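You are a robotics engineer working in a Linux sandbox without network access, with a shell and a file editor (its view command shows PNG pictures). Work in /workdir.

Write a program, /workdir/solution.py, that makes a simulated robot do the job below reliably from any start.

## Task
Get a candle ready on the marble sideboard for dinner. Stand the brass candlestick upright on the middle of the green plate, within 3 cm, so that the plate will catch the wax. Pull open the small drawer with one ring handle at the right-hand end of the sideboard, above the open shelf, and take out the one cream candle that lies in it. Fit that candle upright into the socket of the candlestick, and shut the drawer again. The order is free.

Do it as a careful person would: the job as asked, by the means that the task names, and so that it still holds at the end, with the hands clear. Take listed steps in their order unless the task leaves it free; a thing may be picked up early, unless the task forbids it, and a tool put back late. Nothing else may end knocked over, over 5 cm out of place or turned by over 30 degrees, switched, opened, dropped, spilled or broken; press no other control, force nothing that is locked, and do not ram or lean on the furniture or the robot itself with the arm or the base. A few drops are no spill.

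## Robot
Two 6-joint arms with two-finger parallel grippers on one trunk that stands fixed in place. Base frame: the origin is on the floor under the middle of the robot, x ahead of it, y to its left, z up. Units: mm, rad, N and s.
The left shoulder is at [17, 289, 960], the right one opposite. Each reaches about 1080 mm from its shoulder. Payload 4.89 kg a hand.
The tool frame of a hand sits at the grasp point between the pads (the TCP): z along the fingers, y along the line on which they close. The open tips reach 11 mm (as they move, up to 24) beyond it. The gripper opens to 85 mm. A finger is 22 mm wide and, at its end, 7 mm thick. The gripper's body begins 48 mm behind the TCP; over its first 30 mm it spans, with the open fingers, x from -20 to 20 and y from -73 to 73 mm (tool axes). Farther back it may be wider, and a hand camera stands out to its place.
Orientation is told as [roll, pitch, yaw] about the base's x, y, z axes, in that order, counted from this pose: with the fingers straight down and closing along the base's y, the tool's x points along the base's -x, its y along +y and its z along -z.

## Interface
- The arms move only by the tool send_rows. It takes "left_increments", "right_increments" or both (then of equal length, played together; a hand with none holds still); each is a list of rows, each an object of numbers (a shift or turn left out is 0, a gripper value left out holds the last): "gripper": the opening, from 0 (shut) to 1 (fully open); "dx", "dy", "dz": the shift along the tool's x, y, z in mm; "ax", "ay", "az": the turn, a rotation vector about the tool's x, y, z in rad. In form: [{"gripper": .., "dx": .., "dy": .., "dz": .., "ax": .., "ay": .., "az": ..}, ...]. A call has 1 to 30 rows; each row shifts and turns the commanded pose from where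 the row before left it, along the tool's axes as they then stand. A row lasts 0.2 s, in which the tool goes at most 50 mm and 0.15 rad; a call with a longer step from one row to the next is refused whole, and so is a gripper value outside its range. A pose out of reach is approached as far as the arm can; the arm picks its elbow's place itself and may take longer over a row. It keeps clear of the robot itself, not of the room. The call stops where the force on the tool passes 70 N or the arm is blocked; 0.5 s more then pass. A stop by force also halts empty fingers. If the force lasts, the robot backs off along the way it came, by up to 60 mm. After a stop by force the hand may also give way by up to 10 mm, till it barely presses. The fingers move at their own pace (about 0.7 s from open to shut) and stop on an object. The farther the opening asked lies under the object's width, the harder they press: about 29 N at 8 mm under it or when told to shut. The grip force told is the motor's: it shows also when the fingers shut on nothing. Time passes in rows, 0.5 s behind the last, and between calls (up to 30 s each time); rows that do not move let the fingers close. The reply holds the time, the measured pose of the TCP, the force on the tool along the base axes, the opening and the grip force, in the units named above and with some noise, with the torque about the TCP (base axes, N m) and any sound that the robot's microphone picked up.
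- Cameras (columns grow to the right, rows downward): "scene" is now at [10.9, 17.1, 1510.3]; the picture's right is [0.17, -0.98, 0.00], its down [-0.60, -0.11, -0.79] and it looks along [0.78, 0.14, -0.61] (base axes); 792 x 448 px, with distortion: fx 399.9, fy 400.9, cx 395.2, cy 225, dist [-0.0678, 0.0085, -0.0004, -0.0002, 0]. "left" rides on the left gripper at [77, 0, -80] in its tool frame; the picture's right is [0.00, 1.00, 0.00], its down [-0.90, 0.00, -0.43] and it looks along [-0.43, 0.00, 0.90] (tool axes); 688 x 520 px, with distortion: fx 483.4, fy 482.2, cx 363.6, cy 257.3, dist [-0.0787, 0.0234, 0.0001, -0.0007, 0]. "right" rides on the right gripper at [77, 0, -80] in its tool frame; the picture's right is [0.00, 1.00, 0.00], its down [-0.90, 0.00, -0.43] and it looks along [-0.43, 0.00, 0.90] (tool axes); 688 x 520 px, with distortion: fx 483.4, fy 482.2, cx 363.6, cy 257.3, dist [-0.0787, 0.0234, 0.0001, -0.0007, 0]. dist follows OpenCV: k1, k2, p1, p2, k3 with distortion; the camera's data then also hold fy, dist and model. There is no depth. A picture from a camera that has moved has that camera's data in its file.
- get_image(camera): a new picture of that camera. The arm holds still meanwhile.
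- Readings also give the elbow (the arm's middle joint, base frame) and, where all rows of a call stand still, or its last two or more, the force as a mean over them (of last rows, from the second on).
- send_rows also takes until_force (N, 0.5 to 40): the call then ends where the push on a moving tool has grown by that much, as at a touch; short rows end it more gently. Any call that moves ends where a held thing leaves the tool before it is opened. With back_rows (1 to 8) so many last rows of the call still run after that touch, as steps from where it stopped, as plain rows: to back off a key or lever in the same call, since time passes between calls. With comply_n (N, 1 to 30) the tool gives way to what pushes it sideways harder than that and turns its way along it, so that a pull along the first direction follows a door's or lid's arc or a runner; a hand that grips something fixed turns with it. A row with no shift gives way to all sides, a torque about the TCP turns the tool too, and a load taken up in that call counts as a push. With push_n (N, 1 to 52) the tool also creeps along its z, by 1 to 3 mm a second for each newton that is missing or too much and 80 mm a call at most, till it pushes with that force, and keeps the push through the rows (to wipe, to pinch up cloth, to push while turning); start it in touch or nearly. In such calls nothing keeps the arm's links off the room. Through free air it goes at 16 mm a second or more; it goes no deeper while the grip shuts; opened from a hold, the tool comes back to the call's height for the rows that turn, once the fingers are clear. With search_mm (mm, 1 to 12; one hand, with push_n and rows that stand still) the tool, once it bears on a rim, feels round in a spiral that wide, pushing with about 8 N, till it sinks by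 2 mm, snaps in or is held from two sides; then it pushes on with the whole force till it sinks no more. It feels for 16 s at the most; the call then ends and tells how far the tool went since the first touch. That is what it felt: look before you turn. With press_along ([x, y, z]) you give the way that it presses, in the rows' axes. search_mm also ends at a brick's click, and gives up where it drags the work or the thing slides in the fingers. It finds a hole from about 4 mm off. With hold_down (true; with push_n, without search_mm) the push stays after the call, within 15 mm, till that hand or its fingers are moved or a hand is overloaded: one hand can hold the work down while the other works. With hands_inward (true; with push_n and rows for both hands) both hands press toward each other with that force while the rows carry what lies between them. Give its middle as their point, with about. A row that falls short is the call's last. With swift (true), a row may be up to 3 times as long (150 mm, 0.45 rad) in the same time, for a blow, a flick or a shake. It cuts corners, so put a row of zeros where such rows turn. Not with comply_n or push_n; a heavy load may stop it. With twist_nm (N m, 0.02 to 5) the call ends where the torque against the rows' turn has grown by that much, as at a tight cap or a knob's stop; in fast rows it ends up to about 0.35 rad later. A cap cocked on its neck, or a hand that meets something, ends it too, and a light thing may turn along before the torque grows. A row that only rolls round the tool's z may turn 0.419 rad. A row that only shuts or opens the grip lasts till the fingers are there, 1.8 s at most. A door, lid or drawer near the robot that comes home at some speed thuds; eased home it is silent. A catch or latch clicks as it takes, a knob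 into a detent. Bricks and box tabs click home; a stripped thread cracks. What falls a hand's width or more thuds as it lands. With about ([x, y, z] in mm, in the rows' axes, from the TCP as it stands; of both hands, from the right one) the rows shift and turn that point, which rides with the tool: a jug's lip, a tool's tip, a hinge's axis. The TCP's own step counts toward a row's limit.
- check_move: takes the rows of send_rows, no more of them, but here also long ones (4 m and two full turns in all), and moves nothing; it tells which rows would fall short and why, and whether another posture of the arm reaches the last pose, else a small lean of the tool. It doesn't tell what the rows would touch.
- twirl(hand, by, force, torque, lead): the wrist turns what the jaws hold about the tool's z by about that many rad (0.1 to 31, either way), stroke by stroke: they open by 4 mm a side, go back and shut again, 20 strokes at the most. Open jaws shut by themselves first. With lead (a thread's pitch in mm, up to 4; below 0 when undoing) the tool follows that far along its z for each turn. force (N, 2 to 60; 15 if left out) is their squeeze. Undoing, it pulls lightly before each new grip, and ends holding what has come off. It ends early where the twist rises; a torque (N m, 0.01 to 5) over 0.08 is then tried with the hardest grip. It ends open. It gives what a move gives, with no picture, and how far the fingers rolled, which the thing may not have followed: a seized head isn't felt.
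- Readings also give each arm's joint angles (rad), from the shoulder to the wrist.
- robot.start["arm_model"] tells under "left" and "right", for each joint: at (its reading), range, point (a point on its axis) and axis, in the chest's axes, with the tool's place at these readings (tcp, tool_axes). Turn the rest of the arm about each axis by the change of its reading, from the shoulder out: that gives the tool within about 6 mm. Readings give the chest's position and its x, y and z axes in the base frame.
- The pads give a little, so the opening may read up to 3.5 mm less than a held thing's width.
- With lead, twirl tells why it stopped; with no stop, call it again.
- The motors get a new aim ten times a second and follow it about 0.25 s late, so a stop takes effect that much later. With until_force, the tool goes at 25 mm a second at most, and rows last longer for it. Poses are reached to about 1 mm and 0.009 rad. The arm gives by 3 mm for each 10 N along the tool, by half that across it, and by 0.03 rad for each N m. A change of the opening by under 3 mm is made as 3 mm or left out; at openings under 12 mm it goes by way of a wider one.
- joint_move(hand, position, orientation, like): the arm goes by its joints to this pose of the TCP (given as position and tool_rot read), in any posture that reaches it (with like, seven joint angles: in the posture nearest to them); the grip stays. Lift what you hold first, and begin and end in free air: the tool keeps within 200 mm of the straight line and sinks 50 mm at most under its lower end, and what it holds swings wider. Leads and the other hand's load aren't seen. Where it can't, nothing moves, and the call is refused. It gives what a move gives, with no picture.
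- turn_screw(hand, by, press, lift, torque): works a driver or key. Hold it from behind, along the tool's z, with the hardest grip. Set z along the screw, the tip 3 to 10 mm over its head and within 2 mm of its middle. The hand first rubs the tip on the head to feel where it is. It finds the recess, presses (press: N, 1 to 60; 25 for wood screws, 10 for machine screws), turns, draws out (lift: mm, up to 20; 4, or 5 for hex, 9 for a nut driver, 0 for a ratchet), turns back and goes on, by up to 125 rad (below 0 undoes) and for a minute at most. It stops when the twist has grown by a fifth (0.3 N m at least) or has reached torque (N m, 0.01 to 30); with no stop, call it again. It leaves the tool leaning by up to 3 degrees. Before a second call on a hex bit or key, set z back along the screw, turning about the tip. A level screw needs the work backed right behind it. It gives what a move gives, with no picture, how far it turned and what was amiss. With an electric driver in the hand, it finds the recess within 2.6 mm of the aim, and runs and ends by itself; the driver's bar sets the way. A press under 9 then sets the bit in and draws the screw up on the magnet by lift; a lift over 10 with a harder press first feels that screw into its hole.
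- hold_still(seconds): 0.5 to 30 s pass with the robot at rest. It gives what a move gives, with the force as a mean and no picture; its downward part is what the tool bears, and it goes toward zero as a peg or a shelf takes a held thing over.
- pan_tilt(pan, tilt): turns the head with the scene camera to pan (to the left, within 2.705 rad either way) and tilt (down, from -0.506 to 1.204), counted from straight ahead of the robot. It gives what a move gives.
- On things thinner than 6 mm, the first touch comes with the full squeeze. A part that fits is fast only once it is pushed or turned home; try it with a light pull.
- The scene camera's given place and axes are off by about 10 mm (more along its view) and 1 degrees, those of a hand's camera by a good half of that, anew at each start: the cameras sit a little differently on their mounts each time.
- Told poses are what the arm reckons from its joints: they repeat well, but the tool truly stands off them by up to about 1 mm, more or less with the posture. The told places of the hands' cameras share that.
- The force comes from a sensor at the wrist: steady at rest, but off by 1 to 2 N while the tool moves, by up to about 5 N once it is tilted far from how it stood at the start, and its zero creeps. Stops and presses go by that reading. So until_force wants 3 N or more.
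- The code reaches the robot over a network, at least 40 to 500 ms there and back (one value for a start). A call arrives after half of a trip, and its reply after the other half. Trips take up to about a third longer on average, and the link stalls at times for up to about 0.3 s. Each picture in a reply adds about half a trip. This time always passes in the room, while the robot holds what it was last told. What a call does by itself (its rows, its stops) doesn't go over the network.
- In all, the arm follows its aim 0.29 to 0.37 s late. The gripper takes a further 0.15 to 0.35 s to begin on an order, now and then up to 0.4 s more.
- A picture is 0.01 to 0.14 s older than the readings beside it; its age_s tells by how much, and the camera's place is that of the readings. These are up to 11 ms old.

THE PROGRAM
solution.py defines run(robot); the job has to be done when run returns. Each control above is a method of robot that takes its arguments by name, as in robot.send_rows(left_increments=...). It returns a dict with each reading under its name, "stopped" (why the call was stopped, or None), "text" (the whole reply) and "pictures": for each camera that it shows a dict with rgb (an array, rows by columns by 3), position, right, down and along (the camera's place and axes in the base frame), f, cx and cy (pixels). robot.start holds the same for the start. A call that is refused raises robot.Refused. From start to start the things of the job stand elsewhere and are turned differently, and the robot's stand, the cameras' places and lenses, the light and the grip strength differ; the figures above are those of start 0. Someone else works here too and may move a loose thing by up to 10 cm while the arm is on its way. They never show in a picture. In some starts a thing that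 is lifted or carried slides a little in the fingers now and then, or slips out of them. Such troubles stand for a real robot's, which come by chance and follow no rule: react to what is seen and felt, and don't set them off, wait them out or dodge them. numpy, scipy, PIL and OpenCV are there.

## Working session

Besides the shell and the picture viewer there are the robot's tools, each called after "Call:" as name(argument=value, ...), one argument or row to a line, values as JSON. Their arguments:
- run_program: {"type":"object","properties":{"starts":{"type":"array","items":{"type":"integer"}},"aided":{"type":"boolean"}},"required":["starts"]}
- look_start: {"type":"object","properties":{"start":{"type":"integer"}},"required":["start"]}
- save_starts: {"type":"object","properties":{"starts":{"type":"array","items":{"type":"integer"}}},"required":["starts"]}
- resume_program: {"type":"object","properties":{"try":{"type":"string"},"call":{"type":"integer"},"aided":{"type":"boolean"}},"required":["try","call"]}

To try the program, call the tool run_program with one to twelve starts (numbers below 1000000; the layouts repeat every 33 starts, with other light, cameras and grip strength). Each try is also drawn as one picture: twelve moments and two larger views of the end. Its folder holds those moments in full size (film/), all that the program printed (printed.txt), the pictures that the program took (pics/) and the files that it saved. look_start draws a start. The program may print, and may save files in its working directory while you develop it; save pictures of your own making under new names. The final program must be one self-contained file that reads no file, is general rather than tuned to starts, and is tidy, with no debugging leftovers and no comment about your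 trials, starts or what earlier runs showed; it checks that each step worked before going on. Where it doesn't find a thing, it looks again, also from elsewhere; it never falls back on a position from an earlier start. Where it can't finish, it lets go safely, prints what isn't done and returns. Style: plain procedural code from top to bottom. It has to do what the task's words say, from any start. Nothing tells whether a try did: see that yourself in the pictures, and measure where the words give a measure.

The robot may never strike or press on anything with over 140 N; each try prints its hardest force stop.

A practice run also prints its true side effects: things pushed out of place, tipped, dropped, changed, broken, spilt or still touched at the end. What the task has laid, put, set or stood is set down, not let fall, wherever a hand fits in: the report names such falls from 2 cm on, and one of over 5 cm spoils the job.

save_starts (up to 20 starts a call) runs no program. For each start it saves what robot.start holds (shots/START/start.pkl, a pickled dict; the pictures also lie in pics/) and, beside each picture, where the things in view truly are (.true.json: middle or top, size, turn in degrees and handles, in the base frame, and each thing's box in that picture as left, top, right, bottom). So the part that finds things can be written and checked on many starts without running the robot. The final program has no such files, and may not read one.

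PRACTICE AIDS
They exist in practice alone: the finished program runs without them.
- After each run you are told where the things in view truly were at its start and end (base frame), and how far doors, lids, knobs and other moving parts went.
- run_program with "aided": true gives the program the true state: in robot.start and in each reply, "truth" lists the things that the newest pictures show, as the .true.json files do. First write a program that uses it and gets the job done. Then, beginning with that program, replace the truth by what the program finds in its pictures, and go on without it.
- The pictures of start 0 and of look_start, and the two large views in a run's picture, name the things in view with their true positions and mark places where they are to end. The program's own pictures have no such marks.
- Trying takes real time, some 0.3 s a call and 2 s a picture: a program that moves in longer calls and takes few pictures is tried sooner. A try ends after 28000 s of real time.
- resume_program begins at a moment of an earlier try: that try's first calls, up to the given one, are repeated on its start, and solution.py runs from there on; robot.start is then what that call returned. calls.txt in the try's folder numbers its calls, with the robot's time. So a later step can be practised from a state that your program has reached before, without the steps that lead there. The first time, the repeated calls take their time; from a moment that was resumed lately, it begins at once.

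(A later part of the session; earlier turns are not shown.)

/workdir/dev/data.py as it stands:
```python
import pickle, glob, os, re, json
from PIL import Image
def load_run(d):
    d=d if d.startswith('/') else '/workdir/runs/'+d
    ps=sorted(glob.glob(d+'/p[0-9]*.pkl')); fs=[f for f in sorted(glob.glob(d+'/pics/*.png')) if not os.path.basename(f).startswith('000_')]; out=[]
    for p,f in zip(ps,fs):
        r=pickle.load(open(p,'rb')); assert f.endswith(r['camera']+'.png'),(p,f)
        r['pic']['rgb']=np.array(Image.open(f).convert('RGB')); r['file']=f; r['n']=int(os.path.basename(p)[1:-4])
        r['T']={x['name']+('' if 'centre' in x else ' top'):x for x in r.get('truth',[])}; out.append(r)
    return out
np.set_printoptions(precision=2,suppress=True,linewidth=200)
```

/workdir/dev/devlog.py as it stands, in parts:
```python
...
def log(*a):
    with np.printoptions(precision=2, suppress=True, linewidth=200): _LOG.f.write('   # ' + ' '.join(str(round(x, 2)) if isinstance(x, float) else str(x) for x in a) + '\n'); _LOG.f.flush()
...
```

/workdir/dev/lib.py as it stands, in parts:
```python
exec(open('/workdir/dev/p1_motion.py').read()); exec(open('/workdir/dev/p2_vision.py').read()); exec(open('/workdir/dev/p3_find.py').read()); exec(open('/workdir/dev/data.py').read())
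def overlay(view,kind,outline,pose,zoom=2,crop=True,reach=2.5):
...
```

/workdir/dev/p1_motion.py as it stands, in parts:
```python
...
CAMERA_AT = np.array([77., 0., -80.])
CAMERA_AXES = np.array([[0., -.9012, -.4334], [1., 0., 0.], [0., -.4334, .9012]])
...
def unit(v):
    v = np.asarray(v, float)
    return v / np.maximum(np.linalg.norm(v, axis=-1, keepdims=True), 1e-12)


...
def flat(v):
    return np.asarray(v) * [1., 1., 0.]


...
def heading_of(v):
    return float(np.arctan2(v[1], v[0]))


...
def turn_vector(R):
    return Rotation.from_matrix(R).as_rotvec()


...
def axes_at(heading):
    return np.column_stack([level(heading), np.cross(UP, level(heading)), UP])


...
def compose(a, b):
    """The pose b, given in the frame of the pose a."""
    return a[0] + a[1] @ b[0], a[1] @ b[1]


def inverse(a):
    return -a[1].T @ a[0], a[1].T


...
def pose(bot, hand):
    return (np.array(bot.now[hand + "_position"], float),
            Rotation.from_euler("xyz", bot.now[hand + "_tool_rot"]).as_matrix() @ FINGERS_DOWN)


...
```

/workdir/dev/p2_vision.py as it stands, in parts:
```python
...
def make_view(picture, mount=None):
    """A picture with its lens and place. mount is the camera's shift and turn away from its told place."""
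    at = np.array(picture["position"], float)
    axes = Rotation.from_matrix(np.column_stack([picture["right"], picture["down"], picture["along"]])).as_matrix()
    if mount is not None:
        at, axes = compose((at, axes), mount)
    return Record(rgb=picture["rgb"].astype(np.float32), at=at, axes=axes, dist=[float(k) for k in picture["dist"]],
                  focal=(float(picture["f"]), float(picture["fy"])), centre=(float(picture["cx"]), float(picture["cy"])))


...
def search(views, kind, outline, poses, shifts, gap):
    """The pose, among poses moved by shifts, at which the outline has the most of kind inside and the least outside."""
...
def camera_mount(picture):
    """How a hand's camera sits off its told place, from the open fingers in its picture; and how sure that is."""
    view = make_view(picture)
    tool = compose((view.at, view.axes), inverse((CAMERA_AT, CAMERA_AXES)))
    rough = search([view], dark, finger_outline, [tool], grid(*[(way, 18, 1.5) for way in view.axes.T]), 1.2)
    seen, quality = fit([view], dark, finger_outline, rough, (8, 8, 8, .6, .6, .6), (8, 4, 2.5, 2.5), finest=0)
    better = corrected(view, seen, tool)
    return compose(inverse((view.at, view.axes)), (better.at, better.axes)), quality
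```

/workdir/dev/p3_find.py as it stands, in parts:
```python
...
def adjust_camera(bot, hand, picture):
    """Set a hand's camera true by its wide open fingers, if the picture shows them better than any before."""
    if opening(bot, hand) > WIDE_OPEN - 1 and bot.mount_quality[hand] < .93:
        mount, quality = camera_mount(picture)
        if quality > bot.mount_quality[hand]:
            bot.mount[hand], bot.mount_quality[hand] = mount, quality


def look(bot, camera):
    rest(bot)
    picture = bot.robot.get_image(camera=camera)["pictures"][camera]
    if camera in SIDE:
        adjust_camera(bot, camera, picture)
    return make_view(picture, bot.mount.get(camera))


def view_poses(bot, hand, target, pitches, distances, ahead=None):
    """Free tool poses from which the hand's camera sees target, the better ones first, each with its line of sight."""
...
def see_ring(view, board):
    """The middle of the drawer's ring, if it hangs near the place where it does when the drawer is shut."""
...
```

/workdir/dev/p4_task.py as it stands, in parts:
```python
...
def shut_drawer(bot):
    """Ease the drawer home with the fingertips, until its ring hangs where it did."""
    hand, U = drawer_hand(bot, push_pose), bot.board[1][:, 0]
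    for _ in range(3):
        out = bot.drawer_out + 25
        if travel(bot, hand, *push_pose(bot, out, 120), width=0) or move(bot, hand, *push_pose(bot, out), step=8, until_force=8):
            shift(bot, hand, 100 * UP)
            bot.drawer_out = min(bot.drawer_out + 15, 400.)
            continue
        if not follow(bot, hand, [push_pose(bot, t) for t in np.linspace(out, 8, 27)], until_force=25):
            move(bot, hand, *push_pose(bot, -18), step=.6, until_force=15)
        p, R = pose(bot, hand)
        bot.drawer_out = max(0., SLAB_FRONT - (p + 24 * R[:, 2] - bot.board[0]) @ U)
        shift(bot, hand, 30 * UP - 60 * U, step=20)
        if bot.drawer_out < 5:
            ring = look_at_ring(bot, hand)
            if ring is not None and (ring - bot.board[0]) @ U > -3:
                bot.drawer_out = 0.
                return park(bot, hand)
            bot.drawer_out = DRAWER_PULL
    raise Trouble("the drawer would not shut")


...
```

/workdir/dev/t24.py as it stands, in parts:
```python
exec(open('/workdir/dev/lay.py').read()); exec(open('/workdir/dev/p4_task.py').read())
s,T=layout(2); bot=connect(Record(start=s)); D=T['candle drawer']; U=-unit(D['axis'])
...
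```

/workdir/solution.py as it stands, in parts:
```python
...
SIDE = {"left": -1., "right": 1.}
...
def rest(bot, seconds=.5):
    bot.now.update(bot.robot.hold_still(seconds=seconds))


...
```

```bash
cd /workdir; cat > dev/tcam.py <<'E'
exec(open('/workdir/dev/lib.py').read())
import sys
for d in sys.argv[1:]:
    print(d)
    for p in sorted(glob.glob('/workdir/runs/'+d+'/p[0-9]*.pkl')):
        r=pickle.load(open(p,'rb'))
        if r['camera']=='scene': continue
        h=r['camera']; b=Record(now=r); T=pose(b,h); pic=r['pic']
        A=np.column_stack([pic['right'],pic['down'],pic['along']])
        c=compose(inverse(T),(np.array(pic['position']),A))
        print('  ',h[0],c[0].round(1), 'base', (T[1]@(c[0]-CAMERA_AT)).round(1), np.degrees(turn_vector(CAMERA_AXES.T@c[1])).round(2), T[0], T[1][:,2], r['who'][-40:])
E
python3 dev/tcam.py 023_start158 023_start154 023_start128 023_start129
```

```text
023_start158
   r [ 74.8  -0.6 -76.4] base [ 3.5 -0.5 -2.3] [ 0.2  -0.    0.06] [ 529.  -236.6 1115.6] [ 0.41  0.   -0.91] survey><genexpr>>views_of>look
   r [ 75.1  -0.5 -76.3] base [ 2.8  0.3 -3.1] [ 0.18 -0.   -0.02] [ 744.8 -213.7 1186.1] [ 0.24  0.07 -0.97] stand_stick>find><genexpr>>views_of>look
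   r [ 75.   -0.5 -76.4] base [ 2.9  0.3 -3. ] [ 0.19 -0.   -0.03] [ 744.8 -213.7 1186. ] [ 0.24  0.07 -0.97] stand_stick>look
   l [ 76.6  -1.3 -79.3] base [ 0.  -1.5 -0.6] [ 0.13 -0.01 -0.  ] [ 820.8  119.8 1180. ] [ 0.23 -0.09 -0.97] stand_stick>find><genexpr>>views_of>look
   l [ 77.   -1.2 -79.5] base [ 0.2 -1.2 -0.2] [ 0.12 -0.01  0.02] [ 831.7  112.6 1066.8] [ 0.9  -0.21 -0.38] stand_stick>take_stick>look
   l [ 77.2  -1.3 -79.3] base [ 0.2 -1.3 -0.5] [ 0.11 -0.03  0.02] [ 894.2   98.4 1040.8] [ 0.9  -0.21 -0.38] stand_stick>take_stick>look
   r [ 75.2  -0.7 -76.4] base [ 3.2  0.9 -2.2] [ 0.15 -0.06 -0.01] [ 719.3 -247.2 1135. ] [ 0.44  0.22 -0.87] tick>carry_stick><genexpr>>views_of>look
   r [ 75.2  -0.7 -76.3] base [ 2.8  0.1 -3.2] [ 0.14 -0.01 -0.02] [ 755.8 -202.5 1186.3] [ 0.24  0.07 -0.97] stand_stick>find><genexpr>>views_of>look
   r [ 75.2  -0.7 -76.3] base [ 2.8  0.1 -3.2] [ 0.14 -0.01 -0.02] [ 755.8 -202.5 1186.3] [ 0.24  0.07 -0.97] stand_stick>look
   r [ 75.   -0.7 -76.1] base [ 4.4 -0.7 -0.2] [ 0.19 -0.01  0.01] [ 685.4 -197.   862.4] [ 0.87 -0.   -0.5 ] open_drawer>look_at_ring>look
   r [ 75.1  -0.4 -76.2] base [ 2.2 -0.4 -3.6] [ 0.15 -0.01  0.05] [ 485.8 -197.4 1148.2] [ 0.07 -0.   -1.  ] fit_candle>find_candle>views_of>look
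   r [ 75.   -0.7 -76.3] base [ 2.9 -0.7 -3. ] [0.18 0.05 0.03] [ 646.  -235.1  914.3] [ 0.26 -0.   -0.97] fit_candle>take_candle>look
   l [ 76.3  -0.2 -78.8] base [-0.1 -1.4 -0.1] [0.18 0.02 0.06] [ 869.   -30.1 1176.6] [ 0.06 -0.81 -0.58] t_candle>insert_candle>socket_views>look
   l [ 77.3  -1.2 -79.8] base [ 0.1 -1.2 -0.4] [ 0.08 -0.07 -0.01] [ 744.5 -177.5 1175.8] [ 0.81  0.07 -0.58] t_candle>insert_candle>socket_views>look
   l [ 76.9  -1.3 -79.9] base [-0.  -1.3 -0. ] [0.2  0.01 0.01] [ 742.4 -154.2 1176.1] [ 0.81 -0.07 -0.58] t_candle>insert_candle>socket_views>look
   l [ 76.2  -0.2 -78.4] base [-0.1 -1.8 -0.3] [0.16 0.03 0.03] [ 867.5  -30.8 1177. ] [ 0.07 -0.81 -0.58] t_candle>insert_candle>socket_views>look
   l [ 76.9  -1.1 -79.3] base [-0.2 -1.3 -0.3] [0.16 0.02 0.04] [ 678.4  -25.4 1195.5] [ 0.66 -0.47 -0.58] fit_candle><genexpr>>views_of>look
023_start154
   r [ 77.5   0.8 -80.1] base [-0.5  0.8 -0.1] [ 0.23  0.04 -0.02] [ 527.7 -208.4 1115.2] [ 0.41  0.   -0.91] survey><genexpr>>views_of>look
   r [ 76.9   0.8 -79.9] base [-0.2  0.8 -0.1] [ 0.18 -0.01  0.01] [ 749.3  -85.9 1186.3] [ 0.22  0.11 -0.97] stand_stick>find><genexpr>>views_of>look
   r [ 76.9   0.8 -79.9] base [-0.2  0.8 -0.1] [ 0.18 -0.01  0.01] [ 749.3  -85.9 1186.3] [ 0.22  0.11 -0.97] stand_stick>look
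   l [ 77.2   2.2 -80. ] base [ 0.3  2.1 -0.2] [0.28 0.13 0.07] [ 830.4  200.  1066.4] [ 0.92 -0.12 -0.37] stand_stick>take_stick>look
   r [ 77.    1.  -79.9] base [-0.4  1.  -0.1] [ 0.17  0.06 -0.01] [ 748.4  -98.2 1185.9] [ 0.23  0.11 -0.97] stand_stick>find><genexpr>>views_of>look
   r [ 77.    1.  -79.9] base [-0.4  1.  -0.1] [ 0.17  0.06 -0.01] [ 748.4  -98.2 1185.9] [ 0.23  0.11 -0.97] stand_stick>look
   l [ 77.1   2.2 -79.5] base [ 0.4  2.2 -0.3] [0.29 0.   0.05] [ 819.4  134.3 1066.9] [ 0.93 -0.01 -0.37] stand_stick>take_stick>look
   l [ 77.    2.1 -79.9] base [ 0.1  2.1 -0.1] [ 0.28 -0.04  0.05] [ 878.   137.1 1040.4] [ 0.93 -0.01 -0.37] stand_stick>take_stick>look
   r [ 76.8   1.  -79.7] base [-0.3  1.  -0.2] [0.19 0.08 0.07] [ 719.5 -146.7 1134.8] [ 0.4   0.28 -0.87] tick>carry_stick><genexpr>>views_of>look
   r [ 77.    1.2 -79.8] base [-0.4  1.2 -0.2] [0.18 0.05 0.01] [ 749.   -98.9 1186.1] [ 0.22  0.11 -0.97] stand_stick>find><genexpr>>views_of>look
   r [ 77.    1.2 -79.8] base [-0.4  1.2 -0.2] [0.18 0.04 0.01] [ 749.   -98.9 1186. ] [ 0.22  0.11 -0.97] stand_stick>look
   r [ 77.2   1.  -80.6] base [-0.6  1.   0.2] [ 0.25 -0.01  0.03] [ 675.3 -194.8  862.4] [ 0.87 -0.   -0.5 ] open_drawer>look_at_ring>look
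   r [ 77.5   1.  -80. ] base [-0.5  1.  -0.1] [ 0.25  0.01 -0.02] [ 480.7 -194.1 1147.5] [ 0.07  0.   -1.  ] fit_candle>find_candle>views_of>look
   r [ 77.4   0.7 -79.9] base [-0.3  0.7 -0.1] [0.21 0.04 0.05] [ 639.7 -232.6  915.1] [ 0.26  0.   -0.97] fit_candle>take_candle>look
   l [ 77.1   2.1 -79.7] base [ 0.2  2.1 -0.2] [0.24 0.04 0.05] [ 734.7  -46.1 1177.3] [ 0.81 -0.   -0.58] t_candle>insert_candle>socket_views>look
   l [ 78.4  -0.1 -81.9] base [-0.1  2.3 -0. ] [ 0.3   0.08 -0.04] [ 872.2   90.1 1177. ] [-0.   -0.81 -0.58] t_candle>insert_candle>socket_views>look
   l [ 78.6  -0.1 -81.8] base [-0.1  2.4 -0.2] [ 0.31  0.08 -0.04] [ 872.2   92.2 1177.1] [-0.   -0.81 -0.58] t_candle>insert_candle>socket_views>look
   l [ 77.1   2.2 -79.2] base [ 0.6  2.1 -0.6] [0.15 0.02 0.07] [ 735.4  -43.8 1177.6] [ 0.81 -0.   -0.59] t_candle>insert_candle>socket_views>look
   l [ 77.5   1.7 -80.5] base [ 0.3  1.8 -0.1] [0.23 0.09 0.03] [ 659.9   78.5 1196.6] [ 0.7  -0.41 -0.58] fit_candle><genexpr>>views_of>look
   r [ 77.1   0.8 -80.2] base [-0.3  0.8  0. ] [ 0.23 -0.03  0.05] [ 683.1 -194.   863.1] [ 0.87  0.   -0.49] shut_drawer>look_at_ring>look
   r [ 76.9   1.  -79.8] base [-0.3  1.  -0.2] [ 0.3   0.06 -0.01] [ 746.2  -98.9 1187.3] [ 0.23  0.11 -0.97] stand_stick>find><genexpr>>views_of>look
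   r [ 76.9   1.  -79.8] base [-0.3  1.  -0.2] [ 0.3   0.06 -0.01] [ 746.2  -98.9 1187.3] [ 0.23  0.11 -0.97] stand_stick>look
023_start128
   r [ 76.1   0.2 -79.3] base [ 1.1  0.2 -0.2] [ 0.28 -0.01 -0.01] [ 488.1 -214.8 1115.4] [ 0.41  0.01 -0.91] survey><genexpr>>views_of>look
   r [ 75.9  -0.1 -79.7] base [ 1.1  0.3 -0.1] [0.27 0.03 0.01] [ 729.4 -150.8 1185.6] [ 0.23  0.09 -0.97] stand_stick>find><genexpr>>views_of>look
   r [ 75.9  -0.1 -79.8] base [1.1 0.4 0. ] [0.27 0.03 0.01] [ 729.4 -150.9 1185.5] [ 0.23  0.09 -0.97] stand_stick>look
   l [ 75.2  -0.3 -79.1] base [ 1.9 -0.6 -0.5] [ 0.29 -0.02 -0.07] [ 756.3  325.  1179.5] [ 0.25 -0.04 -0.97] stand_stick>find><genexpr>>views_of>look
   l [ 76.7  -0.8 -78. ] base [ 1.9 -0.7 -0.5] [0.32 0.13 0.02] [ 820.3  326.1 1067.1] [ 0.93  0.03 -0.38] stand_stick>take_stick>look
   r [ 75.8  -0.2 -79.8] base [1.2 0.2 0.1] [0.34 0.05 0.02] [ 781.7 -149.6 1185.5] [ 0.23  0.09 -0.97] stand_stick>find><genexpr>>views_of>look
   r [ 75.9  -0.2 -79.9] base [1.1 0.2 0.1] [0.34 0.05 0.02] [ 781.8 -149.6 1185.5] [ 0.23  0.09 -0.97] stand_stick>look
   l [ 74.9  -0.6 -79.3] base [ 2.2 -0.6 -0.2] [ 0.33  0.02 -0.02] [ 837.7  401.  1180.6] [ 0.25 -0.   -0.97] stand_stick>find><genexpr>>views_of>look
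   l [ 76.5  -1.  -78.3] base [ 2.  -0.5 -0.2] [0.3  0.05 0.01] [ 852.8  364.7 1067.2] [ 0.89  0.26 -0.38] stand_stick>take_stick>look
   l [ 76.8  -1.2 -78.4] base [ 1.9 -0.7 -0.5] [0.31 0.05 0.  ] [ 915.4  382.6 1041.2] [ 0.89  0.26 -0.38] stand_stick>take_stick>look
   r [ 76.2  -0.  -79.4] base [ 0.8  0.5 -0.1] [ 0.25  0.01 -0.01] [ 748.9 -195.8 1135.3] [ 0.42  0.25 -0.87] tick>carry_stick><genexpr>>views_of>look
   r [ 76.1  -0.3 -79.9] base [ 1.  -0.   0.1] [ 0.3   0.14 -0.03] [ 783.1 -149.2 1186.1] [ 0.23  0.08 -0.97] stand_stick>find><genexpr>>views_of>look
   r [ 76.1  -0.3 -79.8] base [ 1. -0.  0.] [ 0.3   0.14 -0.03] [ 783.1 -149.2 1186.1] [ 0.23  0.08 -0.97] stand_stick>look
   r [ 76.7  -0.1 -79.2] base [ 0.9 -0.1 -0.1] [0.31 0.09 0.01] [ 677.2 -194.1  862.8] [ 0.87 -0.   -0.5 ] open_drawer>look_at_ring>look
   r [ 75.9   0.1 -79.7] base [ 1.1  0.1 -0.2] [ 0.31  0.07 -0.08] [ 481.9 -192.9 1149.2] [ 0.07  0.   -1.  ] fit_candle>find_candle>views_of>look
   r [ 76.    0.3 -79.3] base [ 1.2  0.3 -0.4] [ 0.25  0.08 -0.09] [ 637.6 -232.3  916. ] [ 0.26 -0.   -0.97] fit_candle>take_candle>look
   l [ 76.6   1.8 -78.9] base [ 1.9 -0.8 -0.3] [ 0.17 -0.09 -0.14] [ 879.    27.9 1177.2] [ 0.11 -0.8  -0.59] t_candle>insert_candle>socket_views>look
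   l [ 76.2  -1.1 -78.7] base [ 1.6 -0.9 -0.1] [0.29 0.11 0.01] [ 762.2 -125.4 1177.5] [ 0.8   0.11 -0.58] t_candle>insert_candle>socket_views>look
   l [ 76.1  -0.7 -78.3] base [ 1.8 -0.8 -0.2] [ 0.33  0.13 -0.01] [ 762.7 -102.  1177.2] [ 0.81 -0.02 -0.58] t_candle>insert_candle>socket_views>look
   l [ 76.8   1.7 -79. ] base [ 1.8 -0.7 -0.5] [ 0.19  0.12 -0.1 ] [ 880.2   26.9 1176.4] [ 0.11 -0.8  -0.59] t_candle>insert_candle>socket_views>look
   l [ 76.2   0.5 -78.4] base [ 1.7 -0.5 -0.3] [ 0.28  0.1  -0.07] [ 691.8   21.7 1196.4] [ 0.68 -0.43 -0.59] fit_candle><genexpr>>views_of>look
   r [ 76.5   0.1 -79. ] base [ 1.1  0.1 -0. ] [ 0.35  0.08 -0.01] [ 684.  -195.2  863.1] [ 0.87 -0.   -0.5 ] shut_drawer>look_at_ring>look
   r [ 76.1  -0.2 -79.4] base [ 1.   0.2 -0.4] [ 0.32  0.07 -0.01] [ 780.5 -149.3 1186.8] [ 0.23  0.08 -0.97] stand_stick>find><genexpr>>views_of>look
   r [ 76.1  -0.2 -79.5] base [ 1.   0.2 -0.3] [ 0.32  0.07 -0.01] [ 780.5 -149.3 1186.7] [ 0.23  0.08 -0.97] stand_stick>look
023_start129
   r [ 77.5  -0.7 -80.4] base [-0.6 -0.7  0.2] [ 0.23  0.07 -0.02] [ 533.6 -194.7 1115.2] [ 0.41 -0.   -0.91] survey><genexpr>>views_of>look
   r [ 77.9  -0.3 -80.1] base [-0.8 -0.5 -0.2] [ 0.25 -0.05  0.02] [ 850.8 -196.  1185.5] [ 0.24  0.07 -0.97] stand_stick>find><genexpr>>views_of>look
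   r [ 77.9  -0.2 -80. ] base [-0.8 -0.4 -0.3] [ 0.25 -0.05  0.02] [ 850.8 -196.1 1185.6] [ 0.24  0.07 -0.97] stand_stick>look
   l [ 77.7  -1.2 -78.1] base [-0.7 -1.  -2.1] [ 0.23 -0.07  0.05] [ 683.4  135.  1179.3] [ 0.22 -0.11 -0.97] stand_stick>find><genexpr>>views_of>look
   l [ 77.4  -1.  -80.2] base [-0.6 -0.8 -0.3] [0.22 0.09 0.01] [ 668.1  123.9 1065.8] [ 0.88 -0.28 -0.38] stand_stick>take_stick>look
   l [ 77.1  -0.7 -79.9] base [-0.2 -0.7 -0.2] [0.24 0.12 0.01] [ 731.5  105.2 1039.9] [ 0.88 -0.28 -0.38] stand_stick>take_stick>look
   r [ 77.7  -0.5 -80.5] base [-0.6 -0.8  0.1] [ 0.27  0.05 -0.03] [ 799.3 -230.8 1134.5] [ 0.44  0.22 -0.87] tick>carry_stick><genexpr>>views_of>look
   r [ 77.6  -0.4 -79.9] base [-0.4 -0.6 -0.2] [ 0.26 -0.   -0.02] [ 836.4 -187.  1185.6] [ 0.23  0.07 -0.97] stand_stick>find><genexpr>>views_of>look
   r [ 77.7  -0.4 -80. ] base [-0.5 -0.6 -0.1] [ 0.26 -0.   -0.02] [ 836.4 -187.  1185.6] [ 0.23  0.07 -0.97] stand_stick>look
   r [ 77.4  -0.6 -80.2] base [-0.4 -0.6 -0.3] [ 0.27 -0.09 -0.06] [ 677.2 -147.5  863.1] [ 0.86 -0.   -0.5 ] open_drawer>look_at_ring>look
   r [ 77.9  -0.7 -79.9] base [-0.8 -0.7 -0.2] [ 0.21 -0.04 -0.02] [ 481.6 -146.7 1148.9] [ 0.07 -0.   -1.  ] fit_candle>find_candle>views_of>look
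   r [ 77.5  -0.5 -79.7] base [-0.4 -0.4 -0.4] [ 0.26 -0.05 -0.  ] [ 639.1 -185.3  918.4] [ 0.25  0.   -0.97] fit_candle>take_candle>look
   l [ 76.5  -1.8 -78.1] base [-1.2 -2.3 -0.7] [ 0.16 -0.02 -0.01] [ 917.2  -24.2 1179.9] [ 0.24 -0.78 -0.58] t_candle>insert_candle>socket_views>look
   l [ 77.9  -0.2 -80. ] base [-0.5 -0.2 -0.7] [ 0.18 -0.05 -0.02] [ 821.9 -148.4 1180.4] [ 0.81 -0.04 -0.58] t_candle>insert_candle>socket_views>look
   l [ 77.7  -0.1 -79.9] base [-0.3 -0.1 -0.6] [ 0.19 -0.1  -0.05] [ 821.4 -146.3 1179.8] [ 0.81 -0.04 -0.58] t_candle>insert_candle>socket_views>look
   l [ 76.6  -1.8 -78.4] base [-1.3 -2.  -0.6] [ 0.2  -0.03 -0.02] [ 916.9  -22.2 1180.3] [ 0.24 -0.78 -0.58] t_candle>insert_candle>socket_views>look
   l [ 77.5  -1.3 -79.4] base [-0.5 -1.2 -0.7] [ 0.11 -0.03 -0.03] [ 751.1  -20.2 1199.2] [ 0.68 -0.44 -0.58] fit_candle><genexpr>>views_of>look
   r [ 77.1  -0.6 -80.5] base [-0.5 -0.6  0.2] [ 0.27 -0.1  -0.04] [ 683.5 -145.6  862.5] [ 0.87 -0.   -0.5 ] shut_drawer>look_at_ring>look
   r [ 78.2   0.  -79.9] base [-1.1 -0.3 -0.3] [ 0.22 -0.04  0.01] [ 835.8 -186.7 1186.5] [ 0.23  0.08 -0.97] stand_stick>find><genexpr>>views_of>look
   r [ 78.1  -0.1 -79.9] base [-1.  -0.4 -0.3] [ 0.22 -0.04  0.01] [ 835.8 -186.6 1186.5] [ 0.23  0.08 -0.97] stand_stick>look
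```

```bash
cd /workdir; cat > dev/tring.py <<'E'
exec(open('/workdir/dev/lib.py').read())
from multiprocessing import Pool
def one(d):
    L=open(d+'/log.txt').read().split('\n')
    t=[l for l in L if 'shut_drawer>move' in l and "'until_force': 15" in l]
    if not t: return None
    touch=np.array(eval(re.search(r' [lr] (\[[^]]*\])',t[0]).group(1)))
    Rs=load_run(d); best={}
    res=None
    for r in Rs:
        h=r['camera']
        if h=='scene': continue
        if r[h+'_opening']>84 and best.get(h,(0,0))[1]<.93:
            m,q=camera_mount(r['pic'])
            if q>best.get(h,(0,.68))[1]: best[h]=(m,q)
        if 'open_drawer>look_at_ring' in r['who']:
            T=pose(Record(now=r),h); U=unit(flat(T[1][:,2])); board=(flat(T[0])+70*U,axes_at(heading_of(U)))
            out=[]
            for pic in (r['pic'],{**r['pic'],'position':T[0]+T[1]@CAMERA_AT}):
                ring=see_ring(make_view(pic,best[h][0]),board)
                out+=[(ring-touch)@U, ring[2]]
            return os.path.basename(d),h[0],out
with Pool(8) as P: R=[r for r in P.map(one,sorted(glob.glob('/workdir/runs/02*_start*')+glob.glob('/workdir/runs/016_start*'))) if r]
for h in 'lr':
    A=np.array([o for _,hh,o in R if hh==h]); print(h,len(A),'mean',A.mean(0),'std',A.std(0),'min',A.min(0),'max',A.max(0))
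E
nproc; time python3 dev/tring.py
```

```text
2
l 14 mean [ 16.4  832.3   16.62 832.5 ] std [1.08 0.56 0.34 0.55] min [ 14.49 831.2   15.8  831.38] max [ 18.15 833.58  17.21 833.59]
r 45 mean [ 16.5  832.13  16.32 832.34] std [0.95 0.63 0.35 0.57] min [ 15.16 830.09  15.53 830.4 ] max [ 20.97 833.35  17.13 833.48]
real	1m10.612s
user	2m5.497s
sys	0m10.502s
```

```bash
cd /workdir; python3 - <<'E'
p='dev/p3_find.py'; s=open(p).read()
old='''    if camera in SIDE:
        adjust_camera(bot, camera, picture)
    return make_view(picture, bot.mount.get(camera))
'''
new='''    if camera in SIDE:
        p, R = pose(bot, camera)
        picture = {**picture, "position": p + R @ CAMERA_AT}
        adjust_camera(bot, camera, picture)
    return make_view(picture, bot.mount.get(camera))
'''
assert old in s; s=s.replace(old,new)
s=s.replace('''def look(bot, camera):
    rest(bot)''','''def look(bot, camera):
    """A new view; a hand's camera is placed from its tool, so that what it shows agrees with where the hand goes."""
    rest(bot)''')
open(p,'w').write(s)
p='dev/p2_vision.py'; s=open(p).read()
s=s.replace("mount is the camera's shift and turn away from its told place.","mount is the camera's shift and turn away from that place.")
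s=s.replace("How a hand's camera sits off its told place, from the open fingers in its picture; and how sure that is.","How a hand's camera sits off its nominal place, from the open fingers in its picture; and how sure that is.")
open(p,'w').write(s)
p='dev/p4_task.py'; s=open(p).read()
old="        if bot.drawer_out < 5:\n"
assert old in s; s=s.replace(old,"        if bot.drawer_out < 10:\n")
open(p,'w').write(s)
E
cat dev/build.sh dev/clean.sh; sh dev/build.sh; wc -l solution.py
```

```text
cd /workdir/dev; cat p1_motion.py p2_vision.py p3_find.py p4_task.py devlog.py > ../solution.py; python3 -m pyflakes ../solution.py 2>/dev/null; python3 -c "import ast;ast.parse(open('/workdir/solution.py').read())"
cd /workdir/dev; cat p1_motion.py p2_vision.py p3_find.py p4_task.py | grep -v '^ *log(' > ../solution.py; python3 -c "import ast;ast.parse(open('/workdir/solution.py').read())"
1372 solution.py
```

Call:
run_program(
  starts=[158,160,161,162,163,164,165,166,167,168,169,170],
)

```text
start 158: the program ran to its end; ended at 312 s after 135 calls; force stops 0; side effects: none; picture: runs/024_start158/film.png
truly, at the start (base frame, mm): candle drawer middle [984.0, -195.0, 818.0], slid to 0.0 (shut 0.0, open 400.0); brass candlestick middle [948.0, 87.0, 1006.0], turned -99.0 degrees; side plate top [876.0, -165.0, 936.0], turned 52.0 degrees; candlestick socket top [948.0, 87.0, 1050.0], turned -99.0 degrees
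truly, at the end (base frame, mm): candle drawer middle [984.0, -195.0, 818.0], slid to -0.0 (shut 0.0, open 400.0); brass candlestick middle [877.0, -166.0, 1012.0], turned -126.0 degrees; side plate top [876.0, -165.0, 936.0], turned 52.0 degrees; spare candle middle [877.0, -166.0, 1234.0], turned 122.0 degrees; candlestick socket top [877.0, -166.0, 1056.0], turned -126.0 degrees
truly, parts that move: candle drawer slides from 0 (shut) to 400 (open) mm: 0 at the start, 0 to 383.7 on the way, -0 at the end; candle drawer ring turns from 0 (shut) to 120 (open) degrees: 0 at the start, 0 to 80.5 on the way, 1.6 at the end; silver drawer ring turns from 0 (shut) to 120 (open) degrees: 0 at the start, 0 to 0 on the way, 0 at the end
The candle stands ready on the plate and the drawer is shut.

start 160: the program ran to its end; ended at 372 s after 171 calls; force stops 0; side effects: none; picture: runs/024_start160/film.png
truly, at the start (base frame, mm): candle drawer middle [984.0, -145.0, 818.0], slid to 0.0 (shut 0.0, open 400.0); brass candlestick middle [875.0, 358.0, 1006.0], turned 142.0 degrees; side plate top [979.0, -98.0, 936.0], turned -77.0 degrees
truly, at the end (base frame, mm): candle drawer middle [984.0, -145.0, 818.0], slid to -0.0 (shut 0.0, open 400.0); brass candlestick middle [979.0, -100.0, 1012.0], turned 104.0 degrees; side plate top [979.0, -98.0, 936.0], turned -77.0 degrees; spare candle middle [979.0, -100.0, 1234.0], turned 155.0 degrees; candlestick socket top [979.0, -100.0, 1056.0], turned 104.0 degrees
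truly, parts that move: candle drawer slides from 0 (shut) to 400 (open) mm: 0 at the start, 0 to 383.5 on the way, -0 at the end; candle drawer ring turns from 0 (shut) to 120 (open) degrees: 0 at the start, 0 to 78.2 on the way, 1.6 at the end; silver drawer ring turns from 0 (shut) to 120 (open) degrees: 0 at the start, 0 to 0 on the way, 0 at the end; drawer key turns from 0 (shut) to 90 (open) degrees: -0 at the start, -0 to -0 on the way, -0 at the end; silver drawer slides from 0 (shut) to 400 (open) mm: 0 at the start, 0 to 0 on the way, 0 at the end
The candle stands ready on the plate and the drawer is shut.

start 161: the program ran to its end; ended at 333 s after 141 calls; force stops 0; side effects: none; picture: runs/024_start161/film.png
truly, at the start (base frame, mm): candle drawer middle [984.0, -195.0, 818.0], slid to 0.0 (shut 0.0, open 400.0); brass candlestick middle [940.0, 330.0, 1006.0], turned 106.0 degrees; side plate top [903.0, -105.0, 936.0], turned 144.0 degrees; candlestick socket top [940.0, 330.0, 1050.0], turned 106.0 degrees
truly, at the end (base frame, mm): candle drawer middle [984.0, -195.0, 818.0], slid to -0.0 (shut 0.0, open 400.0); brass candlestick middle [903.0, -108.0, 1012.0], turned 91.0 degrees; side plate top [903.0, -105.0, 936.0], turned 144.0 degrees; spare candle middle [903.0, -107.0, 1234.0], turned 127.0 degrees; candlestick socket top [903.0, -108.0, 1056.0], turned 91.0 degrees
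truly, parts that move: candle drawer slides from 0 (shut) to 400 (open) mm: 0 at the start, 0 to 381.5 on the way, -0 at the end; candle drawer ring turns from 0 (shut) to 120 (open) degrees: 0 at the start, 0 to 80.4 on the way, 1.6 at the end; silver drawer ring turns from 0 (shut) to 120 (open) degrees: 0 at the start, 0 to 0 on the way, 0 at the end; drawer key turns from 0 (shut) to 90 (open) degrees: -0 at the start, -0 to -0 on the way, -0 at the end; silver drawer slides from 0 (shut) to 400 (open) mm: 0 at the start, 0 to 0 on the way, 0 at the end
The candle stands ready on the plate and the drawer is shut.

start 162: the program ran to its end; ended at 323 s after 138 calls; force stops 0; side effects: none; picture: runs/024_start162/film.png
truly, at the start (base frame, mm): candle drawer middle [984.0, -145.0, 818.0], slid to 0.0 (shut 0.0, open 400.0); brass candlestick middle [785.0, 90.0, 1006.0], turned 95.0 degrees; side plate top [959.0, -147.0, 936.0], turned 67.0 degrees
truly, at the end (base frame, mm): candle drawer middle [984.0, -145.0, 818.0], slid to -0.0 (shut 0.0, open 400.0); brass candlestick middle [960.0, -146.0, 1012.0], turned 80.0 degrees; side plate top [959.0, -147.0, 936.0], turned 67.0 degrees; spare candle middle [959.0, -146.0, 1234.0], turned 122.0 degrees; candlestick socket top [960.0, -146.0, 1056.0], turned 80.0 degrees
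truly, parts that move: candle drawer slides from 0 (shut) to 400 (open) mm: 0 at the start, 0 to 383.7 on the way, -0 at the end; candle drawer ring turns from 0 (shut) to 120 (open) degrees: 0 at the start, 0 to 78.6 on the way, 1.5 at the end; silver drawer ring turns from 0 (shut) to 120 (open) degrees: 0 at the start, 0 to 0 on the way, 0 at the end
The candle stands ready on the plate and the drawer is shut.

start 163: the program ran to its end; ended at 294 s after 132 calls; force stops 0; side effects: none; picture: runs/024_start163/film.png
truly, at the start (base frame, mm): candle drawer middle [798.0, 593.0, 818.0], slid to 0.0 (shut 0.0, open 400.0); brass candlestick middle [476.0, 908.0, 1006.0], turned 4.0 degrees; side plate top [691.0, 490.0, 936.0], turned 32.0 degrees; candlestick socket top [476.0, 908.0, 1050.0], turned 4.0 degrees
truly, at the end (base frame, mm): candle drawer middle [798.0, 593.0, 818.0], slid to -0.0 (shut 0.0, open 400.0); brass candlestick middle [693.0, 489.0, 1012.0], turned -39.0 degrees; side plate top [691.0, 490.0, 936.0], turned 32.0 degrees; spare candle middle [693.0, 489.0, 1234.0], turned 51.0 degrees; candlestick socket top [693.0, 489.0, 1056.0], turned -39.0 degrees; side plate middle [691.0, 490.0, 940.0], turned 32.0 degrees; candle drawer ring middle [634.0, 429.0, 833.0], turned to 1.7 degrees (shut 0.0, open 120.0); silver drawer ring middle [309.0, 755.0, 832.0], turned to 0.0 degrees (shut 0.0, open 120.0)
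truly, parts that move: candle drawer slides from 0 (shut) to 400 (open) mm: 0 at the start, 0 to 383.9 on the way, -0 at the end; candle drawer ring turns from 0 (shut) to 120 (open) degrees: 0 at the start, 0 to 79.2 on the way, 1.7 at the end; silver drawer ring turns from 0 (shut) to 120 (open) degrees: 0 at the start, 0 to 0 on the way, 0 at the end; drawer key turns from 0 (shut) to 90 (open) degrees: -0 at the start, -0 to -0 on the way, -0 at the end; silver drawer slides from 0 (shut) to 400 (open) mm: 0 at the start, 0 to 0 on the way, 0 at the end
The candle stands ready on the plate and the drawer is shut.

start 164: the program ran to its end; ended at 316 s after 134 calls; force stops 0; side effects: none; picture: runs/024_start164/film.png
truly, at the start (base frame, mm): candle drawer middle [984.0, -195.0, 818.0], slid to 0.0 (shut 0.0, open 400.0); brass candlestick middle [1015.0, 335.0, 1006.0], turned -115.0 degrees; side plate top [867.0, -64.0, 936.0], turned -78.0 degrees
truly, at the end (base frame, mm): candle drawer middle [984.0, -195.0, 818.0], slid to -0.0 (shut 0.0, open 400.0); brass candlestick middle [868.0, -67.0, 1012.0], turned -152.0 degrees; side plate top [867.0, -64.0, 936.0], turned -78.0 degrees; spare candle middle [869.0, -66.0, 1234.0], turned 129.0 degrees; candlestick socket top [868.0, -67.0, 1056.0], turned -152.0 degrees
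truly, parts that move: candle drawer slides from 0 (shut) to 400 (open) mm: 0 at the start, 0 to 382.9 on the way, -0 at the end; candle drawer ring turns from 0 (shut) to 120 (open) degrees: 0 at the start, 0 to 77.5 on the way, 1.6 at the end; silver drawer ring turns from 0 (shut) to 120 (open) degrees: 0 at the start, 0 to 0 on the way, 0 at the end; drawer key turns from 0 (shut) to 90 (open) degrees: -0 at the start, -0 to -0 on the way, -0 at the end; silver drawer slides from 0 (shut) to 400 (open) mm: 0 at the start, 0 to 0 on the way, 0 at the end
The candle stands ready on the plate and the drawer is shut.

start 165: the program ran to its end; ended at 331 s after 133 calls; force stops 0; side effects: none; picture: runs/024_start165/film.png
truly, at the start (base frame, mm): candle drawer middle [934.0, -195.0, 818.0], slid to 0.0 (shut 0.0, open 400.0); brass candlestick middle [998.0, 324.0, 1006.0], turned 37.0 degrees; side plate top [845.0, 98.0, 936.0], turned -1.0 degrees; candlestick socket top [998.0, 324.0, 1050.0], turned 37.0 degrees
truly, at the end (base frame, mm): candle drawer middle [934.0, -195.0, 818.0], slid to -0.0 (shut 0.0, open 400.0); brass candlestick middle [849.0, 104.0, 1012.0], turned -5.0 degrees; side plate top [845.0, 98.0, 936.0], turned -1.0 degrees; spare candle middle [848.0, 103.0, 1234.0], turned 138.0 degrees; candlestick socket top [849.0, 104.0, 1056.0], turned -5.0 degrees
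truly, parts that move: candle drawer slides from 0 (shut) to 400 (open) mm: 0 at the start, 0 to 382.6 on the way, -0 at the end; candle drawer ring turns from 0 (shut) to 120 (open) degrees: 0 at the start, 0 to 80.7 on the way, 1.5 at the end; silver drawer ring turns from 0 (shut) to 120 (open) degrees: 0 at the start, 0 to 0 on the way, 0 at the end; silver drawer slides from 0 (shut) to 400 (open) mm: 0 at the start, 0 to 0 on the way, 0 at the end; drawer key turns from 0 (shut) to 90 (open) degrees: -0 at the start, -0 to -0 on the way, -0 at the end
The candle stands ready on the plate and the drawer is shut.

start 166: the program ran to its end; ended at 273 s after 129 calls; force stops 0; side effects: none; picture: runs/024_start166/film.png
truly, at the start (base frame, mm): candle drawer middle [934.0, -195.0, 818.0], slid to 0.0 (shut 0.0, open 400.0); brass candlestick middle [850.0, 416.0, 1006.0], turned -58.0 degrees; side plate top [854.0, 72.0, 936.0], turned -117.0 degrees; candlestick socket top [850.0, 416.0, 1050.0], turned -58.0 degrees
truly, at the end (base frame, mm): candle drawer middle [934.0, -195.0, 818.0], slid to -0.0 (shut 0.0, open 400.0); brass candlestick middle [856.0, 71.0, 1012.0], turned -82.0 degrees; side plate top [854.0, 72.0, 936.0], turned -117.0 degrees; spare candle middle [855.0, 71.0, 1234.0], turned 136.0 degrees; candlestick socket top [856.0, 71.0, 1056.0], turned -82.0 degrees
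truly, parts that move: candle drawer slides from 0 (shut) to 400 (open) mm: 0 at the start, 0 to 383.3 on the way, -0 at the end; candle drawer ring turns from 0 (shut) to 120 (open) degrees: 0 at the start, 0 to 81.7 on the way, 1.5 at the end; silver drawer ring turns from 0 (shut) to 120 (open) degrees: 0 at the start, 0 to 0 on the way, 0 at the end; drawer key turns from 0 (shut) to 90 (open) degrees: -0 at the start, -0 to -0 on the way, -0 at the end; silver drawer slides from 0 (shut) to 400 (open) mm: 0 at the start, 0 to 0 on the way, 0 at the end
The candle stands ready on the plate and the drawer is shut.

start 167: the program ran to its end; ended at 328 s after 146 calls; force stops 0; side effects: none; picture: runs/024_start167/film.png
truly, at the start (base frame, mm): candle drawer middle [1034.0, -195.0, 818.0], slid to 0.0 (shut 0.0, open 400.0); brass candlestick middle [1040.0, 290.0, 1006.0], turned -104.0 degrees; side plate top [952.0, -201.0, 936.0], turned -47.0 degrees
truly, at the end (base frame, mm): candle drawer middle [1034.0, -195.0, 818.0], slid to -0.0 (shut 0.0, open 400.0); brass candlestick middle [954.0, -202.0, 1012.0], turned -138.0 degrees; side plate top [952.0, -201.0, 936.0], turned -47.0 degrees; spare candle middle [955.0, -202.0, 1234.0], turned 119.0 degrees; candlestick socket top [954.0, -202.0, 1056.0], turned -138.0 degrees
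truly, parts that move: candle drawer slides from 0 (shut) to 400 (open) mm: 0 at the start, 0 to 384.6 on the way, -0 at the end; candle drawer ring turns from 0 (shut) to 120 (open) degrees: 0 at the start, 0 to 78.5 on the way, 1.4 at the end; silver drawer ring turns from 0 (shut) to 120 (open) degrees: 0 at the start, 0 to 0 on the way, 0 at the end; drawer key turns from 0 (shut) to 90 (open) degrees: -0 at the start, -0 to -0 on the way, -0 at the end; silver drawer slides from 0 (shut) to 400 (open) mm: 0 at the start, 0 to 0 on the way, 0 at the end
The candle stands ready on the plate and the drawer is shut.

start 168: the program ran to its end; ended at 272 s after 119 calls; force stops 0; side effects: none; picture: runs/024_start168/film.png
truly, at the start (base frame, mm): candle drawer middle [984.0, -245.0, 818.0], slid to 0.0 (shut 0.0, open 400.0); brass candlestick middle [978.0, 272.0, 1006.0], turned -42.0 degrees; side plate top [841.0, -100.0, 936.0], turned -148.0 degrees
truly, at the end (base frame, mm): candle drawer middle [984.0, -245.0, 818.0], slid to -0.0 (shut 0.0, open 400.0); brass candlestick middle [841.0, -101.0, 1012.0], turned -66.0 degrees; side plate top [841.0, -100.0, 936.0], turned -148.0 degrees; spare candle middle [842.0, -101.0, 1234.0], turned 127.0 degrees; candlestick socket top [841.0, -101.0, 1056.0], turned -66.0 degrees
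truly, parts that move: candle drawer slides from 0 (shut) to 400 (open) mm: 0 at the start, 0 to 383.6 on the way, -0 at the end; candle drawer ring turns from 0 (shut) to 120 (open) degrees: 0 at the start, 0 to 78 on the way, 1.5 at the end; silver drawer ring turns from 0 (shut) to 120 (open) degrees: 0 at the start, 0 to 0 on the way, 0 at the end; drawer key turns from 0 (shut) to 90 (open) degrees: -0 at the start, -0 to -0 on the way, -0 at the end; silver drawer slides from 0 (shut) to 400 (open) mm: 0 at the start, 0 to 0 on the way, 0 at the end
The candle stands ready on the plate and the drawer is shut.

start 169: the program ran to its end; ended at 288 s after 124 calls; force stops 0; side effects: none; picture: runs/024_start169/film.png
truly, at the start (base frame, mm): candle drawer middle [1034.0, -195.0, 818.0], slid to 0.0 (shut 0.0, open 400.0); brass candlestick middle [886.0, 389.0, 1006.0], turned -152.0 degrees; side plate top [913.0, -94.0, 936.0], turned 97.0 degrees
truly, at the end (base frame, mm): candle drawer middle [1034.0, -195.0, 818.0], slid to -0.0 (shut 0.0, open 400.0); brass candlestick middle [916.0, -93.0, 1012.0], turned -178.0 degrees; side plate top [913.0, -94.0, 936.0], turned 97.0 degrees; spare candle middle [916.0, -94.0, 1234.0], turned 126.0 degrees; candlestick socket top [916.0, -93.0, 1056.0], turned -178.0 degrees
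truly, parts that move: candle drawer slides from 0 (shut) to 400 (open) mm: 0 at the start, 0 to 381.7 on the way, -0 at the end; candle drawer ring turns from 0 (shut) to 120 (open) degrees: 0 at the start, 0 to 74.4 on the way, 1.6 at the end; drawer key turns from 0 (shut) to 90 (open) degrees: -0 at the start, -0 to -0 on the way, -0 at the end; silver drawer ring turns from 0 (shut) to 120 (open) degrees: 0 at the start, 0 to 0 on the way, 0 at the end; silver drawer slides from 0 (shut) to 400 (open) mm: 0 at the start, 0 to 0 on the way, 0 at the end
The candle stands ready on the plate and the drawer is shut.

start 170: the program ran to its end; ended at 340 s after 125 calls; force stops 0; side effects: none; picture: runs/024_start170/film.png
truly, at the start (base frame, mm): candle drawer middle [984.0, -245.0, 818.0], slid to 0.0 (shut 0.0, open 400.0); brass candlestick middle [884.0, 263.0, 1006.0], turned 128.0 degrees; side plate top [898.0, -154.0, 936.0], turned -44.0 degrees
truly, at the end (base frame, mm): candle drawer middle [984.0, -245.0, 818.0], slid to -0.0 (shut 0.0, open 400.0); brass candlestick middle [899.0, -155.0, 1012.0], turned 104.0 degrees; side plate top [898.0, -154.0, 936.0], turned -45.0 degrees; spare candle middle [899.0, -155.0, 1234.0], turned 123.0 degrees; candlestick socket top [899.0, -155.0, 1056.0], turned 104.0 degrees
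truly, parts that move: candle drawer slides from 0 (shut) to 400 (open) mm: 0 at the start, 0 to 383.6 on the way, -0 at the end; candle drawer ring turns from 0 (shut) to 120 (open) degrees: 0 at the start, 0 to 78.5 on the way, 1.6 at the end; silver drawer ring turns from 0 (shut) to 120 (open) degrees: 0 at the start, 0 to 0 on the way, 0 at the end; drawer key turns from 0 (shut) to 90 (open) degrees: -0 at the start, -0 to -0 on the way, -0 at the end; silver drawer slides from 0 (shut) to 400 (open) mm: 0 at the start, 0 to 0 on the way, 0 at the end
The candle stands ready on the plate and the drawer is shut.
```

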